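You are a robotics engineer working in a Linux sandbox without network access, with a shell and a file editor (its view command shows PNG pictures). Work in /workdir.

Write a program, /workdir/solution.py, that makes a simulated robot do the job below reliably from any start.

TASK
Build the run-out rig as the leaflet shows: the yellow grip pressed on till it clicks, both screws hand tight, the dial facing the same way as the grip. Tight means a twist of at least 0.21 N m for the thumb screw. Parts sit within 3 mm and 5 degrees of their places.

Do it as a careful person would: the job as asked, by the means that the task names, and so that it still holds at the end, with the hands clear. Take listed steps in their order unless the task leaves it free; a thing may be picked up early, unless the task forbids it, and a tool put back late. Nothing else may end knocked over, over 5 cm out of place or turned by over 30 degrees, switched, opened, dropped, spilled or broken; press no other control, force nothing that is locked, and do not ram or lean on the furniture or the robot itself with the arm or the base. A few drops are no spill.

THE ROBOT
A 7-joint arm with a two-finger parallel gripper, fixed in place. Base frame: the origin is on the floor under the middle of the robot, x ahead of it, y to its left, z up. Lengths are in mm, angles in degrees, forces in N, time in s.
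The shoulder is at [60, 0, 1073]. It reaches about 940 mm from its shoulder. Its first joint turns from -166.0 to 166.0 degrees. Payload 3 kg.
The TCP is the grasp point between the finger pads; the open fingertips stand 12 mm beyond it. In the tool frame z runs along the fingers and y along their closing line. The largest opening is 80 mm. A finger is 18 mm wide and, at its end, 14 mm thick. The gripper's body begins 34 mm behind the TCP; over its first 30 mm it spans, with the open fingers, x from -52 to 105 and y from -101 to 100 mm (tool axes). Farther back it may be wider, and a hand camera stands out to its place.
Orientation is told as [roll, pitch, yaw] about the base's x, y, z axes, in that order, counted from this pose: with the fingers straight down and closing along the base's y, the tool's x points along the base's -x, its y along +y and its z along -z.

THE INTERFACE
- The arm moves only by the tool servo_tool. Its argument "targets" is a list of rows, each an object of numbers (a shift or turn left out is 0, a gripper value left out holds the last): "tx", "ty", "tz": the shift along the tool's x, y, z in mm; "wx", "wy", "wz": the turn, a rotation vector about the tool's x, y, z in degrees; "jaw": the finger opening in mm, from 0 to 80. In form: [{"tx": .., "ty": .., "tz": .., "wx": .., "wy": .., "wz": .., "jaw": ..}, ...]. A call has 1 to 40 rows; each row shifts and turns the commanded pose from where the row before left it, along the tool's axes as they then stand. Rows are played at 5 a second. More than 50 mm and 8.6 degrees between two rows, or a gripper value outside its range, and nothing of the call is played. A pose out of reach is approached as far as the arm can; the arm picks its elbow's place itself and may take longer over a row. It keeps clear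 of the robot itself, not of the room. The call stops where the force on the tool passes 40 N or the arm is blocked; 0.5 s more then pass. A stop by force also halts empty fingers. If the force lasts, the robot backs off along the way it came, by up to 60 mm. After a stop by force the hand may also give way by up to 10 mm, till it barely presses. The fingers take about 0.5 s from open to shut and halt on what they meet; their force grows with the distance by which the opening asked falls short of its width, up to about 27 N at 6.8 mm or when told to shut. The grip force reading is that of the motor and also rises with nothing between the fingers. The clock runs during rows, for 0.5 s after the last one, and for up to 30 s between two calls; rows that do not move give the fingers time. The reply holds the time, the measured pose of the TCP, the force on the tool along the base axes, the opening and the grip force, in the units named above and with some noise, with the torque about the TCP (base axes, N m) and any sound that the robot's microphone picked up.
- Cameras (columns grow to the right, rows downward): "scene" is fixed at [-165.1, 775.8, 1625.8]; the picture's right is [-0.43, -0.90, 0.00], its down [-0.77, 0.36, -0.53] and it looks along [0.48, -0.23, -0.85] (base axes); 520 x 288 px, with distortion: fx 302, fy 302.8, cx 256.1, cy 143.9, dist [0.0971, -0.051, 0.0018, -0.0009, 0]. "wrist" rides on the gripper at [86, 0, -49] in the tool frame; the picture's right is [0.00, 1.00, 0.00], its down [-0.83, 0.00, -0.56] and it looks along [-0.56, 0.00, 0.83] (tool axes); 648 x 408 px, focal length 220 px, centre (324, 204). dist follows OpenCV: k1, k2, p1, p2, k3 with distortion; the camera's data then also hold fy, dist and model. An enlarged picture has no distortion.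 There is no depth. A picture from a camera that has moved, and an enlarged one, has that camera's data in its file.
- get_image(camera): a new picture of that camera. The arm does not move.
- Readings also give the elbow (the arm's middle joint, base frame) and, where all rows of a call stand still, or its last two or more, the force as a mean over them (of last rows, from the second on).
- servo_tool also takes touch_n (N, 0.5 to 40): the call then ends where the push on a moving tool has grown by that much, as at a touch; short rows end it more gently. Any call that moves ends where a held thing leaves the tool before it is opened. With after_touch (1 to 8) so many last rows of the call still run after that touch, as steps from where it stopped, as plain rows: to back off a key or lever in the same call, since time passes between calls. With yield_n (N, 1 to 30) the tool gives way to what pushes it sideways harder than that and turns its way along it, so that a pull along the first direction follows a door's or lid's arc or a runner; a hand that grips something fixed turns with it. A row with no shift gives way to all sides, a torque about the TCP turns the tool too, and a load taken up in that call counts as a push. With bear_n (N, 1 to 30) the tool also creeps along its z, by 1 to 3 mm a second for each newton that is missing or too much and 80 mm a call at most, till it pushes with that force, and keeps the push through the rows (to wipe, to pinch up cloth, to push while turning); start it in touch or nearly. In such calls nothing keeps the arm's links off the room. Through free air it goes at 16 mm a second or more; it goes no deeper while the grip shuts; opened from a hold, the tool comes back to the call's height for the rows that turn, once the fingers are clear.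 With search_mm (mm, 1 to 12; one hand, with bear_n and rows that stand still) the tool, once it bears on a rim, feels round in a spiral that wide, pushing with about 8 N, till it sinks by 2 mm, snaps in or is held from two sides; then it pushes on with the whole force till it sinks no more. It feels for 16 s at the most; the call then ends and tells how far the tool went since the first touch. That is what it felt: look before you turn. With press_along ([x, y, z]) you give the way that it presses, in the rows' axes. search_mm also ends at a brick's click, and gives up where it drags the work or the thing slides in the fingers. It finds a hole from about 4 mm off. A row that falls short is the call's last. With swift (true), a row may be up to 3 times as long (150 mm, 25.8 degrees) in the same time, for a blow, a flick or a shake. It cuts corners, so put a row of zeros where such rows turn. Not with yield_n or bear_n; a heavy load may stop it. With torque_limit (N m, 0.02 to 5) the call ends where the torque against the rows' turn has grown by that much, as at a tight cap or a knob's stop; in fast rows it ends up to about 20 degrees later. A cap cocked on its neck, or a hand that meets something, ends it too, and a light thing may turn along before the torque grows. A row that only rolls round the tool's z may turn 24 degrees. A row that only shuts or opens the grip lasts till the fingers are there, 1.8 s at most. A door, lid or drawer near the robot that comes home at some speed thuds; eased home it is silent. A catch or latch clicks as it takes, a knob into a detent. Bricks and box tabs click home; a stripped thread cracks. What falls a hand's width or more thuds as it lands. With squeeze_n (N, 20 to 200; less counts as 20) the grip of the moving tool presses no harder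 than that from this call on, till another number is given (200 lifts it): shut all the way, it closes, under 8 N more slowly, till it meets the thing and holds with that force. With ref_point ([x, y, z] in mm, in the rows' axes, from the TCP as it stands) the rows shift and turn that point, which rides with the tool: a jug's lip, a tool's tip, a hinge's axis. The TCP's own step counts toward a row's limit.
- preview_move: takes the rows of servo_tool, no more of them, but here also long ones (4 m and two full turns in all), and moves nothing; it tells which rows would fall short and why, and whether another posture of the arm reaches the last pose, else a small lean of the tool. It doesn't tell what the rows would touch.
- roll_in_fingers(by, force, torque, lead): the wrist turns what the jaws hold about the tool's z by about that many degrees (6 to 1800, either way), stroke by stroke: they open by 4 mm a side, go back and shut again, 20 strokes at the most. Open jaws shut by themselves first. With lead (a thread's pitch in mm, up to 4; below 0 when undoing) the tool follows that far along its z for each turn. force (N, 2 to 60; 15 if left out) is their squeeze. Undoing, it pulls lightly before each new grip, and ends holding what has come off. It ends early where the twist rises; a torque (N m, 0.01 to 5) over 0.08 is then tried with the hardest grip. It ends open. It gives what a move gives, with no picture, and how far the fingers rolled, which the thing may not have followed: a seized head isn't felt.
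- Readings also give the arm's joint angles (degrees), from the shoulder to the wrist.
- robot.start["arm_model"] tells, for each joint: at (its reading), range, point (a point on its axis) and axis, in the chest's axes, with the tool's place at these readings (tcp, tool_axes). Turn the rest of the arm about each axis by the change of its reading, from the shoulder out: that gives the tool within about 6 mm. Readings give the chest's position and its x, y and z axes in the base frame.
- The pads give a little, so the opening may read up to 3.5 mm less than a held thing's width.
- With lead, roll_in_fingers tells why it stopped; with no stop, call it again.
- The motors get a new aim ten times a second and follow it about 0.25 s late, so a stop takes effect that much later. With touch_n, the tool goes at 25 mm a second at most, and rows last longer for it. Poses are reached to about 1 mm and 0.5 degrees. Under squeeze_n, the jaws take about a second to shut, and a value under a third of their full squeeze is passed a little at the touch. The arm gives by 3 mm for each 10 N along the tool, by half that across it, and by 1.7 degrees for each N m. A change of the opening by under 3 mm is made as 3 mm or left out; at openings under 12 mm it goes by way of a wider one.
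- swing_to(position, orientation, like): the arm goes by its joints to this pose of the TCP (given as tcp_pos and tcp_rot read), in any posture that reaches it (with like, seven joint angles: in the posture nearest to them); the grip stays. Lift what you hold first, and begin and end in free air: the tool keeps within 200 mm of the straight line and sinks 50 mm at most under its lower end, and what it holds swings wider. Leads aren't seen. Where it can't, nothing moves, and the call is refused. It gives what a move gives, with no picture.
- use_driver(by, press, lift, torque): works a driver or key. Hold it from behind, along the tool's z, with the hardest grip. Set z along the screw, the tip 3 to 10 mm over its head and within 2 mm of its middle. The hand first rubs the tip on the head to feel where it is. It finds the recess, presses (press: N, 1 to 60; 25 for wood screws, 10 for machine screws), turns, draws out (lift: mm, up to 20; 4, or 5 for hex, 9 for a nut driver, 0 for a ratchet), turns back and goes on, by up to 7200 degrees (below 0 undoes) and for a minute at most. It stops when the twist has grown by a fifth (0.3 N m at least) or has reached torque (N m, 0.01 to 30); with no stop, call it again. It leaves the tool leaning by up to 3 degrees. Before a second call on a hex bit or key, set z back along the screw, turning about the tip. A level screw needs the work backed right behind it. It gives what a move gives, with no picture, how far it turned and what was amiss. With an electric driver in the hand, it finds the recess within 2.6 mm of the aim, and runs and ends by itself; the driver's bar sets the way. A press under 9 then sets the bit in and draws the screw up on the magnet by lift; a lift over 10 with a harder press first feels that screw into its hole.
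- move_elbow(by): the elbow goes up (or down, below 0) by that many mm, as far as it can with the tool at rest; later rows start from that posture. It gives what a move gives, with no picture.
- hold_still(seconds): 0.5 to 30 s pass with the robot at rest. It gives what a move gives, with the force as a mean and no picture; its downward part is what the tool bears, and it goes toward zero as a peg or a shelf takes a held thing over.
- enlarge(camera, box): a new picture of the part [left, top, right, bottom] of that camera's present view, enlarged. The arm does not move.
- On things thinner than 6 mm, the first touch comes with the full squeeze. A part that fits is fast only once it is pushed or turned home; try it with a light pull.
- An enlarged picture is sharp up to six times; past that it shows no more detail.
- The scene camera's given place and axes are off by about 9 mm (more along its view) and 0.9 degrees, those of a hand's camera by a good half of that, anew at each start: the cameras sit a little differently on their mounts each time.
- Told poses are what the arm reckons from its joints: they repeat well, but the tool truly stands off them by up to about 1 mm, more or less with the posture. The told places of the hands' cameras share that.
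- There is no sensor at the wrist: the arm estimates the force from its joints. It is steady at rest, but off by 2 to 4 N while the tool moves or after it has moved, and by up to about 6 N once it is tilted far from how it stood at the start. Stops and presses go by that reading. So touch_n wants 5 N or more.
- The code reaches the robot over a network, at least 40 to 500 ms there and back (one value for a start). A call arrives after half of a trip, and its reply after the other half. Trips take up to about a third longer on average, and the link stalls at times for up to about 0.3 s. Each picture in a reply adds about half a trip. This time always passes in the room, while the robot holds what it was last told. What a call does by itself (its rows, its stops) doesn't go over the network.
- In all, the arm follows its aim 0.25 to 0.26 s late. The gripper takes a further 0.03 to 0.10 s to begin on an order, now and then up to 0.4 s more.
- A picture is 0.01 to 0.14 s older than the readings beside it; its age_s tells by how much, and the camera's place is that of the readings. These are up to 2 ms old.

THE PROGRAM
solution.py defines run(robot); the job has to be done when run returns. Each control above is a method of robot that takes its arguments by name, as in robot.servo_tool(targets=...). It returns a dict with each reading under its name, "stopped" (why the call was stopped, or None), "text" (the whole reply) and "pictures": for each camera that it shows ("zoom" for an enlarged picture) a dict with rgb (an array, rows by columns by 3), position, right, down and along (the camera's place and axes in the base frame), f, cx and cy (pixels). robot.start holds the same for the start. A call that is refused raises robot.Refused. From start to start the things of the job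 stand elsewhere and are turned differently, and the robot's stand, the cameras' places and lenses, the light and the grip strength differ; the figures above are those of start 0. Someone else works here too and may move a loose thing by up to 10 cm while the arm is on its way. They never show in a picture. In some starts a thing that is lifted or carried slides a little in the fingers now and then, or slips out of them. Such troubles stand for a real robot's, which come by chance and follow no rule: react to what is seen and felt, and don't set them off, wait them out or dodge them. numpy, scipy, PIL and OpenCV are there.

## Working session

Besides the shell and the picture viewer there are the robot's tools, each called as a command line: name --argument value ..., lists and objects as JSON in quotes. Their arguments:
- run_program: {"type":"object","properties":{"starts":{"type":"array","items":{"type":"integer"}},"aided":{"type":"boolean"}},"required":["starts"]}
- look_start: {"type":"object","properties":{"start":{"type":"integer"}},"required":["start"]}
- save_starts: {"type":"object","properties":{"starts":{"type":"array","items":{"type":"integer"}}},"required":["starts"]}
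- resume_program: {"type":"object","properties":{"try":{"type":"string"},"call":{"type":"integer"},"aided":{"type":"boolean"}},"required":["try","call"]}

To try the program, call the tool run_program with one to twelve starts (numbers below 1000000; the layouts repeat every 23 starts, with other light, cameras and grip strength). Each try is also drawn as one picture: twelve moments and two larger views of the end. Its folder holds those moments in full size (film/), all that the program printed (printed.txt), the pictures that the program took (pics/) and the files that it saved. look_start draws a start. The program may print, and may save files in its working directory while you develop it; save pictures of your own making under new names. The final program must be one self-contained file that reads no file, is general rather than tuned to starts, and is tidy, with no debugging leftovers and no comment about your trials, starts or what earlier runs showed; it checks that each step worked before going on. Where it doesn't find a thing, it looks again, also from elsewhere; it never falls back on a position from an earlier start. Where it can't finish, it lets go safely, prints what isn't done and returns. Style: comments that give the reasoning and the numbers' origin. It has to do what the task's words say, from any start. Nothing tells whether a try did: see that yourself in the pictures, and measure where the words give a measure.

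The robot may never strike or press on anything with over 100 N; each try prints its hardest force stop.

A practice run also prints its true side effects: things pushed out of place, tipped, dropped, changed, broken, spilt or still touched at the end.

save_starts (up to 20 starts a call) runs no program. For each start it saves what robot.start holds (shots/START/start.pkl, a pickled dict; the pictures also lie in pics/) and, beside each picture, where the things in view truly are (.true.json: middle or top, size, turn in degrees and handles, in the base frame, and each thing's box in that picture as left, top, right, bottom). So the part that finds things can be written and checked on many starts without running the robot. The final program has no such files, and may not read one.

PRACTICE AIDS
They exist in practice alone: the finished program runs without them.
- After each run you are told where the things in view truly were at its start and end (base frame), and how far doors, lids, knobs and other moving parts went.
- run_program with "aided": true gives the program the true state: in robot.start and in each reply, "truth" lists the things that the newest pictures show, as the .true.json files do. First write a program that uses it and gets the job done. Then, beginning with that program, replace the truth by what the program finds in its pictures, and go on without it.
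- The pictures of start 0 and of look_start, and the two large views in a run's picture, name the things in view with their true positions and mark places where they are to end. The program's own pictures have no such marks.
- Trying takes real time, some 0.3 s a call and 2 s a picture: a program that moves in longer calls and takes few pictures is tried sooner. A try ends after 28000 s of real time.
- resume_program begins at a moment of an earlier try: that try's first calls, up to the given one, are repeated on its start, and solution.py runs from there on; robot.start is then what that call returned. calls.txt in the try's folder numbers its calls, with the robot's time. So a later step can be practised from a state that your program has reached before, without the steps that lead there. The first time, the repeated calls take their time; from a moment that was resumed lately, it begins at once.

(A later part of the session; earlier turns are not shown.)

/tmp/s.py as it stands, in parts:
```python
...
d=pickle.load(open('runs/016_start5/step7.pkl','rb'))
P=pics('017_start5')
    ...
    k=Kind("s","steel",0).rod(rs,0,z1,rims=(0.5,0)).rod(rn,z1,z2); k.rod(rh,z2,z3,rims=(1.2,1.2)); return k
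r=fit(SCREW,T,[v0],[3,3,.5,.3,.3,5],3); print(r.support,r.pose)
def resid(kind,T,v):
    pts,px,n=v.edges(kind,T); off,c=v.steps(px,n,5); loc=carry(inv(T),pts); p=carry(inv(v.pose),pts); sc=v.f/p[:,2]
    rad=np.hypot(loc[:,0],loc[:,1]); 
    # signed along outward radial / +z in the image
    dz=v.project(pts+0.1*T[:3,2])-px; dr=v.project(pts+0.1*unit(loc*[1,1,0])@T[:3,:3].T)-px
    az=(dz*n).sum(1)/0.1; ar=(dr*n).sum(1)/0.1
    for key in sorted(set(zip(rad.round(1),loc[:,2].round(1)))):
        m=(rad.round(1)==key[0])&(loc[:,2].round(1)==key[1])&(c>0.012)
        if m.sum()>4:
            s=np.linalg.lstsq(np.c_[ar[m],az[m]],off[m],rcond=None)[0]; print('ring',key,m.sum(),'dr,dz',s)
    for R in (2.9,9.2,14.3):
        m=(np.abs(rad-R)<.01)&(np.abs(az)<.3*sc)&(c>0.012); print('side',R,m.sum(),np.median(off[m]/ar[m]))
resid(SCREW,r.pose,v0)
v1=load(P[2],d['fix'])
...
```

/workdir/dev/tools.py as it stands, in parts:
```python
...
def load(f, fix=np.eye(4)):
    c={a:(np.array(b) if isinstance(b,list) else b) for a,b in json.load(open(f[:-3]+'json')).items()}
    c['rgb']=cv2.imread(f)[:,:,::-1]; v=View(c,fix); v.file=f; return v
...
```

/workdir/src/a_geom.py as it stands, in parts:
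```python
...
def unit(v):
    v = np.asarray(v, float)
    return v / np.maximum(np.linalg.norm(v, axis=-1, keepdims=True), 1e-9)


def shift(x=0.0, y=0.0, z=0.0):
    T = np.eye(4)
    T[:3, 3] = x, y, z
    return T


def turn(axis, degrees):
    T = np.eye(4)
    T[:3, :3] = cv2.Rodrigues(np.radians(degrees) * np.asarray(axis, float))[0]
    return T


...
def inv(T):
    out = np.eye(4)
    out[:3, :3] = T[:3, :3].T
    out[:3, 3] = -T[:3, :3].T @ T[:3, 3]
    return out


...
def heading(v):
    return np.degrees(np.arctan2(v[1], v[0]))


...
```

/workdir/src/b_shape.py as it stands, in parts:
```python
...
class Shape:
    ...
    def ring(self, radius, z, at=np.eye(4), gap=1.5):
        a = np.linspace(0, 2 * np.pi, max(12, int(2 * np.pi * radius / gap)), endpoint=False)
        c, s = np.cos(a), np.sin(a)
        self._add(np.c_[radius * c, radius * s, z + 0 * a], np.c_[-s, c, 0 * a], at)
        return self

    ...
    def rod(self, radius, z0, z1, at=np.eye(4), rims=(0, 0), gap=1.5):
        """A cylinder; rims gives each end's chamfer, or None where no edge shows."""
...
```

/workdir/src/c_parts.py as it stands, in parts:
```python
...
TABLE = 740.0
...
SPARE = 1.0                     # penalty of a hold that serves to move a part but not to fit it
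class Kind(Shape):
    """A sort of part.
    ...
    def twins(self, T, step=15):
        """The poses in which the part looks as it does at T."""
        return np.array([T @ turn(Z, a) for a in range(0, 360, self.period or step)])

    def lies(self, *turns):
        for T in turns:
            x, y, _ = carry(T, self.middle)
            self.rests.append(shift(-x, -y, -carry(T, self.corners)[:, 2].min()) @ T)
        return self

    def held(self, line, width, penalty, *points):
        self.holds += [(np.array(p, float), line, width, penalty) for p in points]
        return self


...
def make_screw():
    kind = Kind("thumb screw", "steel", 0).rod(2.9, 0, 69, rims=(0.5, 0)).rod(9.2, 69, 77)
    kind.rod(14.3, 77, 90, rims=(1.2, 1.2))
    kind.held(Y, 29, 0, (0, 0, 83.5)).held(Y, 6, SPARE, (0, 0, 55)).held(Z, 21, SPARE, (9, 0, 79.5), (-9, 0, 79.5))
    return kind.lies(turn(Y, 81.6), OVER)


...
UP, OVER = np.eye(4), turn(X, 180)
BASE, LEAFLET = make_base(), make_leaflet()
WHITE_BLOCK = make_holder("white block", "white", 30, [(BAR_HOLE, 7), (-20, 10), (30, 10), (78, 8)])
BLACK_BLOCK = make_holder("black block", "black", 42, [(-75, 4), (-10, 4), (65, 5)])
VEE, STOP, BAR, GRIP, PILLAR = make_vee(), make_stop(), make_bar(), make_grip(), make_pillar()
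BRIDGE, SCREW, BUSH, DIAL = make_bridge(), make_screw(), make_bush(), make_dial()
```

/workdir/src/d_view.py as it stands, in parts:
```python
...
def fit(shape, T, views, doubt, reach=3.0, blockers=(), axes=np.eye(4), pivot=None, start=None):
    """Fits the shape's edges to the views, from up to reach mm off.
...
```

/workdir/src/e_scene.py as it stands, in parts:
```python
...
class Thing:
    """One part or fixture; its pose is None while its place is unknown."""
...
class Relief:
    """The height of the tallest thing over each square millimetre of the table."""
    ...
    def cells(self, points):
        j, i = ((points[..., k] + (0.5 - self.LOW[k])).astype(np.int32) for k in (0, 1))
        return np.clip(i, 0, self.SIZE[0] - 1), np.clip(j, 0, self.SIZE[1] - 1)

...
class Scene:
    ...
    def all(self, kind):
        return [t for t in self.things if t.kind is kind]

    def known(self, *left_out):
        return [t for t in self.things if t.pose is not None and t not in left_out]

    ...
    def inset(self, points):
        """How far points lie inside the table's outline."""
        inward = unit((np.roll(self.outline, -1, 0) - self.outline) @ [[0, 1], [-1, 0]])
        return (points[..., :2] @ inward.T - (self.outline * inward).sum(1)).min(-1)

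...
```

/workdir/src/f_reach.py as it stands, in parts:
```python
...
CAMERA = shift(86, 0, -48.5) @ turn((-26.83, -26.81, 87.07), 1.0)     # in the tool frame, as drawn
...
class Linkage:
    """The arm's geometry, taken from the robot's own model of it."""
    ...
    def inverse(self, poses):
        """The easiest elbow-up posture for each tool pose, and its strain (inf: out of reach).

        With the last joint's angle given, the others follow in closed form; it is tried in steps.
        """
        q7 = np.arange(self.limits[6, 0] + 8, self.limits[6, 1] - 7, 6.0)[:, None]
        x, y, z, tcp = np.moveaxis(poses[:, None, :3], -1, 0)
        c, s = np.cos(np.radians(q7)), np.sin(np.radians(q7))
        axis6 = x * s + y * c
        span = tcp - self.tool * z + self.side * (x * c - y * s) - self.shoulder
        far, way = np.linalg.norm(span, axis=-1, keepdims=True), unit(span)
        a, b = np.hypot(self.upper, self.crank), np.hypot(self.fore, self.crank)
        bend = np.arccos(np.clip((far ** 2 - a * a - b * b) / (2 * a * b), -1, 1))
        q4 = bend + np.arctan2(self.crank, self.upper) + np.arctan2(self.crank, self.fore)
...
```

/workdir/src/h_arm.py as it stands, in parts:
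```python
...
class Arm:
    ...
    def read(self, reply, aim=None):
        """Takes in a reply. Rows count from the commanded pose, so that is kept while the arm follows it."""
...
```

View /workdir/pics/m.png

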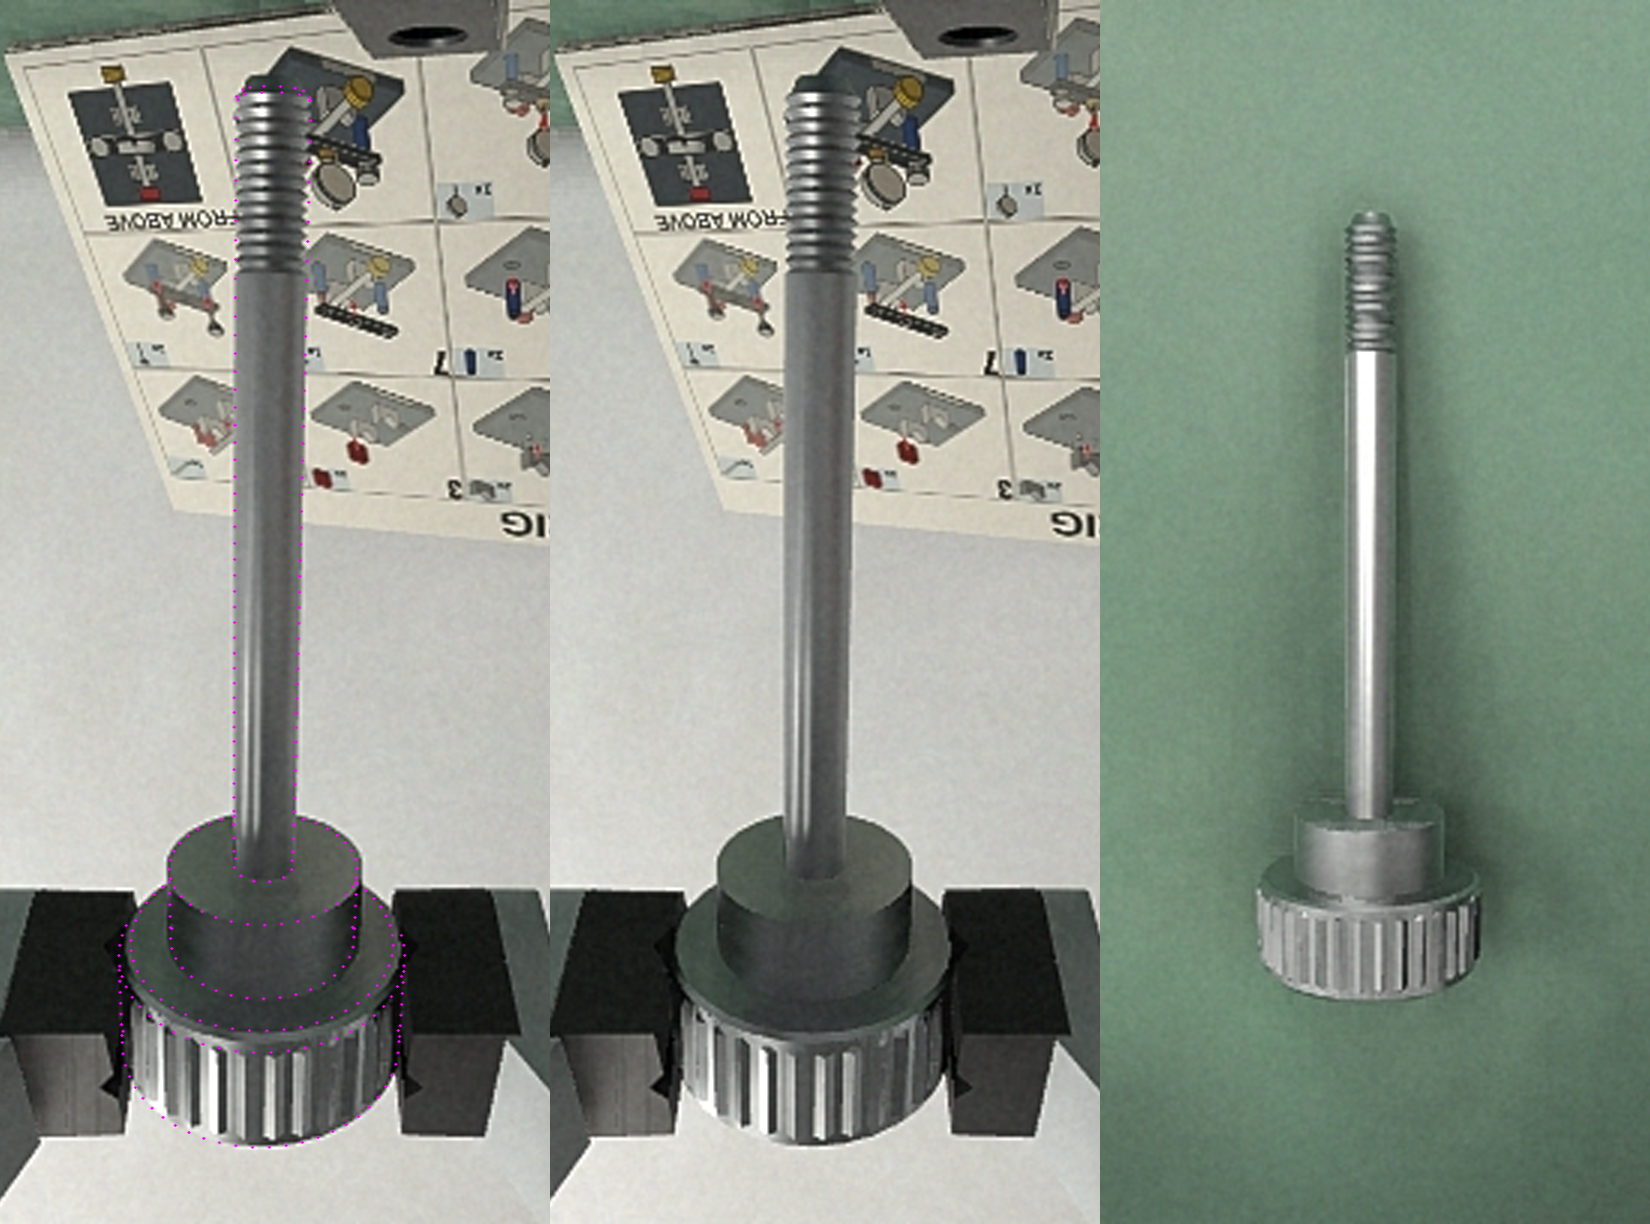

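```bash
cd /workdir; cat > /tmp/s2.py <<'EOF'
exec(open('/tmp/s.py').read().split("r=fit(SCREW")[0])
exec("def resid"+open('/tmp/s.py').read().split("def resid")[1].split("resid(SCREW,r.pose")[0].replace("(2.9,9.2,14.3)","(2.9,9.45,14.1)"))
K=Kind("s","steel",0).rod(2.9,0,69,rims=(1.2,0)).ring(2.9,15.5).rod(9.45,69,77).rod(14.1,77,90,rims=(0.7,0.7))
r=fit(K,T,[v0],[3,3,.5,.3,.3,5],3); print(r.support,r.pose); resid(K,r.pose,v0)
v1=load(P[2],d['fix']); T1=shift(445,190,740+14+59+22+10); r1=fit(K,T1,[v1],[3,3,3,2,2,.1],4); print(r1.support,r1.pose); resid(K,r1.pose,v1)
EOF
python3 /tmp/s2.py
```

```text
0.7370781 [[   0.15    0.01    0.99  536.13]
 [  -0.      1.     -0.01 -278.72]
 [  -0.99    0.      0.15  742.13]
 [   0.      0.      0.      1.  ]]
ring (np.float64(1.7), np.float64(0.0)) 5 dr,dz [ 0.08 -0.11]
ring (np.float64(2.9), np.float64(1.2)) 5 dr,dz [0.4  0.09]
ring (np.float64(2.9), np.float64(15.5)) 5 dr,dz [-0.94 -1.17]
ring (np.float64(2.9), np.float64(69.0)) 7 dr,dz [-0.78  0.62]
ring (np.float64(9.4), np.float64(69.0)) 16 dr,dz [-0.2  -0.08]
ring (np.float64(9.4), np.float64(77.0)) 5 dr,dz [0.04 0.26]
ring (np.float64(9.5), np.float64(69.0)) 20 dr,dz [-0.09 -0.  ]
ring (np.float64(9.5), np.float64(77.0)) 17 dr,dz [-0.95  0.82]
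ring (np.float64(13.4), np.float64(77.0)) 41 dr,dz [0.27 0.28]
ring (np.float64(13.4), np.float64(90.0)) 19 dr,dz [ 0.39 -0.99]
ring (np.float64(14.1), np.float64(77.7)) 36 dr,dz [-0.49  0.05]
ring (np.float64(14.1), np.float64(89.3)) 32 dr,dz [-0.23 -0.39]
side 2.9 92 0.06718088301413061
side 9.45 14 0.26871941466533644
side 14.1 22 0.0006846914127996298
0.8065432 [[  1.    -0.    -0.   444.57]
 [ -0.     1.    -0.01 191.62]
 [  0.     0.01   1.   845.97]
 [  0.     0.     0.     1.  ]]
ring (np.float64(2.9), np.float64(1.2)) 8 dr,dz [ 0.16 -0.07]
ring (np.float64(2.9), np.float64(15.5)) 5 dr,dz [27.25 -0.66]
ring (np.float64(2.9), np.float64(69.0)) 8 dr,dz [-0.1   0.02]
ring (np.float64(9.4), np.float64(69.0)) 21 dr,dz [ 0.06 -0.04]
ring (np.float64(9.4), np.float64(77.0)) 14 dr,dz [ 0.04 -0.09]
ring (np.float64(9.5), np.float64(69.0)) 14 dr,dz [0.02 0.05]
ring (np.float64(9.5), np.float64(77.0)) 8 dr,dz [ 0.2  -0.08]
ring (np.float64(13.4), np.float64(77.0)) 41 dr,dz [0.23 0.08]
ring (np.float64(14.1), np.float64(77.7)) 42 dr,dz [-0.27 -0.04]
ring (np.float64(14.1), np.float64(89.3)) 30 dr,dz [ 0.03 -1.01]
side 2.9 91 0.0016604327698222547
side 9.45 19 0.027346725030043477
side 14.1 31 -0.3556932916406824
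```

```bash
cd /workdir; python3 - <<'EOF'
s=open('src/c_parts.py').read()
s=s.replace('''rod(2.9, 0, 69, rims=(0.5, 0)).rod(9.2, 69, 77)
    kind.rod(14.3, 77, 90, rims=(1.2, 1.2))
    kind.held(Y, 29, 0, (0, 0, 83.5))''','''rod(2.9, 0, 69, rims=(1.2, 0)).ring(2.9, 15).rod(9.45, 69, 77)
    kind.rod(13.9, 77, 90, rims=(0, 1.5))
    kind.held(Y, 28, 0, (0, 0, 83.5))''')
s=s.replace('kind.lies(turn(Y, 81.6), OVER)','kind.lies(turn(Y, 81.8), OVER)')
open('src/c_parts.py','w').write(s)

s=open('src/f_reach.py').read()
s=s.replace("q7 = np.arange(self.limits[6, 0] + 8, self.limits[6, 1] - 7, 6.0)[:, None]","q7 = np.arange(self.limits[6, 0] + 16, self.limits[6, 1] - 15, 5.0)[:, None]")
open('src/f_reach.py','w').write(s)
EOF
cat > src/g_plan.py <<'EOF'


# ---------------------------------------------------------------- choosing grasps

class Transfer:
    """One carry: the tool's pose in the part, the part's width there, its goal, and the opening to let go with."""

    def __init__(self, grasp, width, goal, release, final, cost):
        self.grasp, self.width, self.goal, self.release = grasp, width, goal, min(80.0, release)
        self.final, self.cost = final, cost


class Planner:
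    """Finds the next carry of a part, by way of a free spot on the table if one grasp can't do."""

    REGRASP = 3.0       # what setting a part down and taking it anew costs, on the scale of Linkage.cost

    def __init__(self, linkage, scene):
        self.linkage, self.scene = linkage, scene

    def relief(self, thing, pose):
        return Relief([*self.scene.known(thing), Thing(thing.kind, pose)])

    def options(self, thing, poses, run_up=None):
        """For each grasp: the least cost over these equivalent poses, that pose, and the finger gap."""
        grasps, widths, _ = thing.kind.grasps
        relief, widths = self.relief(thing, poses[0]), np.tile(widths, len(poses))
        tools = (poses[:, None] @ grasps).reshape(-1, 4, 4)
        costs, gaps = self.linkage.cost(relief, tools, widths)
        if run_up is not None:
            ok = np.isfinite(costs)
            costs[ok] = np.maximum(costs[ok], self.linkage.cost(relief, shift(*run_up) @ tools[ok], widths[ok])[0])
        best = costs.reshape(len(poses), -1).argmin(0)
        pick = best * len(grasps) + np.arange(len(grasps))
        return costs[pick], poses[best], gaps[pick]

    def seatings(self, thing, seats, run_up):
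        """The options at the part's seats, without the grasps that can't fit it."""
        kind = thing.kind
        grasps, _, penalties = kind.grasps
        each = [self.options(thing, kind.twins(seat), run_up) for seat, _ in seats]
        costs = np.array([cost + extra for (cost, _, _), (_, extra) in zip(each, seats)])
        best = costs.argmin(0), np.arange(len(grasps))
        cost = np.where(penalties < SPARE, costs[best], np.inf)
        if kind in (SCREW, DIAL):
            # The camera has to see the long tip past the head, yet not square from the side,
            # whence it can't tell how far off the tip is.
            sight = np.degrees(np.arccos(unit((grasps @ CAMERA)[:, :3, 3])[:, 2]))
            cost += np.where(sight < 25, np.inf, np.clip(sight - 60, 0, None) / 15)
        return cost, np.array([e[1] for e in each])[best], np.array([e[2] for e in each])[best]

    def free_spot(self, thing):
        """A place on the table that is easy to reach and far from everything else."""
        relief = Relief(self.scene.known(thing))
        free = cv2.distanceTransform((relief.height < TABLE + 1).astype(np.uint8), cv2.DIST_L2, 5)
        low, high = self.scene.outline.min(0), self.scene.outline.max(0)
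        spots = np.mgrid[low[0]:high[0]:10, low[1]:high[1]:10, TABLE:TABLE + 1].reshape(3, -1).T
        room = np.minimum(np.minimum(free[relief.cells(spots)], self.scene.inset(spots) + 10), 140)
        far = np.linalg.norm((spots - self.linkage.shoulder)[:, :2], axis=1)
        away = np.linalg.norm(spots - self.scene.all(BASE)[0].middle, axis=1)
        return spots[(room - 0.3 * np.clip(np.abs(far - 570) - 70, 0, None) - 0.06 * away).argmax()]

    def stages(self, thing):
        """The ways to lay the part on a free spot, each as its equivalent poses."""
        kind, spot = thing.kind, self.free_spot(thing)
        places = [shift(*spot) @ turn(Z, heading(spot - self.linkage.shoulder))]
        if kind in (GRIP, BUSH):    # these are so low that the hand can turn them only on a raised place
            places += [self.scene.all(block)[0].pose @ shift(x, 0, height)
                       for block, x, height in ((BLACK_BLOCK, -42, 42), (BLACK_BLOCK, 28, 42), (WHITE_BLOCK, -49, 30))]
        for place, rest in itertools.product(places, kind.rests):
            upright = abs(rest[2, 2]) > 0.99
            for yaw in [0] if upright and not kind.period else range(0, kind.period if upright else 360, 90):
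                yield kind.twins(place @ turn(Z, yaw) @ rest, 45 if upright else 180)

    def transfer(self, thing, seats, run_up=None):
        """The first carry of the cheapest way to one of the seats, given as (pose, extra cost).

        With no seats, it is a carry to a free spot.
        """
        grasps, widths, penalties = thing.kind.grasps

        def link(a, b):
            return (a[0] + b[0] + penalties).min()

        start, goal = self.options(thing, thing.kind.twins(thing.pose)), None
        if np.isinf(start[0].min()):
            return None
        if seats:
            goal = self.seatings(thing, seats, run_up)
            ends, togo = [goal], [0.0]
            if link(start, goal) > start[0].min() + goal[0].min() + self.REGRASP + 0.5:
                stages = [self.options(thing, poses) for poses in self.stages(thing)]
                once = [self.REGRASP + link(stage, goal) for stage in stages]
                twice = [self.REGRASP + min(link(a, b) + c for b, c in zip(stages, once)) for a in stages]
                ends, togo = ends + stages, togo + list(np.minimum(once, twice))
        else:
            ends = [self.options(thing, poses) for poses in self.stages(thing)]
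            togo = [0.0] * len(ends)
        totals = [link(start, end) + rest for end, rest in zip(ends, togo)]
        if np.isinf(min(totals)):
            return None
        end = ends[np.argmin(totals)]
        k = (start[0] + end[0] + penalties).argmin()
        twin = inv(thing.pose) @ start[1][k]
        return Transfer(twin @ grasps[k], widths[k], end[1][k] @ inv(twin), widths[k] + 2 * end[2][k], end is goal,
                        min(totals))

    def resting_place(self, thing, held, width):
        """A pose on a free spot in which to lay a part down just as it is held; None if there is none."""
        spot, best = self.free_spot(thing), (np.inf, None)
        relief = Relief(self.scene.known(thing))
        for rest in thing.kind.rests:
            poses = np.array([shift(*spot) @ turn(Z, yaw) @ T for yaw in range(0, 360, 20)
                              for T in thing.kind.twins(rest, 10)])
            costs = self.linkage.cost(relief, shift(z=3) @ poses @ inv(held), np.full(len(poses), width))[0]
            best = min(best, (costs.min(), poses[costs.argmin()]), key=lambda b: b[0])
        return best[1]

    def twist(self, thing, grasps, widths, swings):
        """The best upright grasp from which the hand can swing about the part's z axis.

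        swings are the ranges of angles to choose from. Gives the grasp, its width and the range.
        """
        relief, best = self.relief(thing, thing.pose), (np.inf, None)
        for (grasp, width), swing in itertools.product(zip(grasps, widths), swings):
            angles = np.linspace(*swing, 2 + int(np.ptp(swing) / 12))
            poses = np.array([thing.pose @ turn(Z, a) @ grasp for a in angles])
            cost = self.linkage.cost(Relief(self.scene.known(thing)), poses, np.full(len(poses), width))[0].max()
            cost += self.linkage.cost(relief, (thing.pose @ grasp)[None], np.array([width]))[0][0]
            unbroken = np.abs(np.diff(self.linkage.inverse(poses)[0][:, 6])).max() < 90
            if unbroken and cost + np.ptp(swing) / 200 < best[0]:
                best = cost + np.ptp(swing) / 200, (grasp, width, swing)
        return best[1]
EOF
python3 - <<'EOF'
s=open('/workdir/src/g_plan.py').read()
s=s.replace('''        relief, best = self.relief(thing, thing.pose), (np.inf, None)
        for (grasp''','''        relief, best = Relief(self.scene.known(thing)), (np.inf, None)
        for (grasp''').replace('''            cost = self.linkage.cost(Relief(self.scene.known(thing)), poses, np.full(len(poses), width))[0].max()
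            cost += self.linkage.cost(relief, (thing.pose @ grasp)[None], np.array([width]))[0][0]
''','''            cost = self.linkage.cost(relief, poses, np.full(len(poses), width))[0].max()
''')
open('/workdir/src/g_plan.py','w').write(s)
EOF
```

```text
(no output)
```

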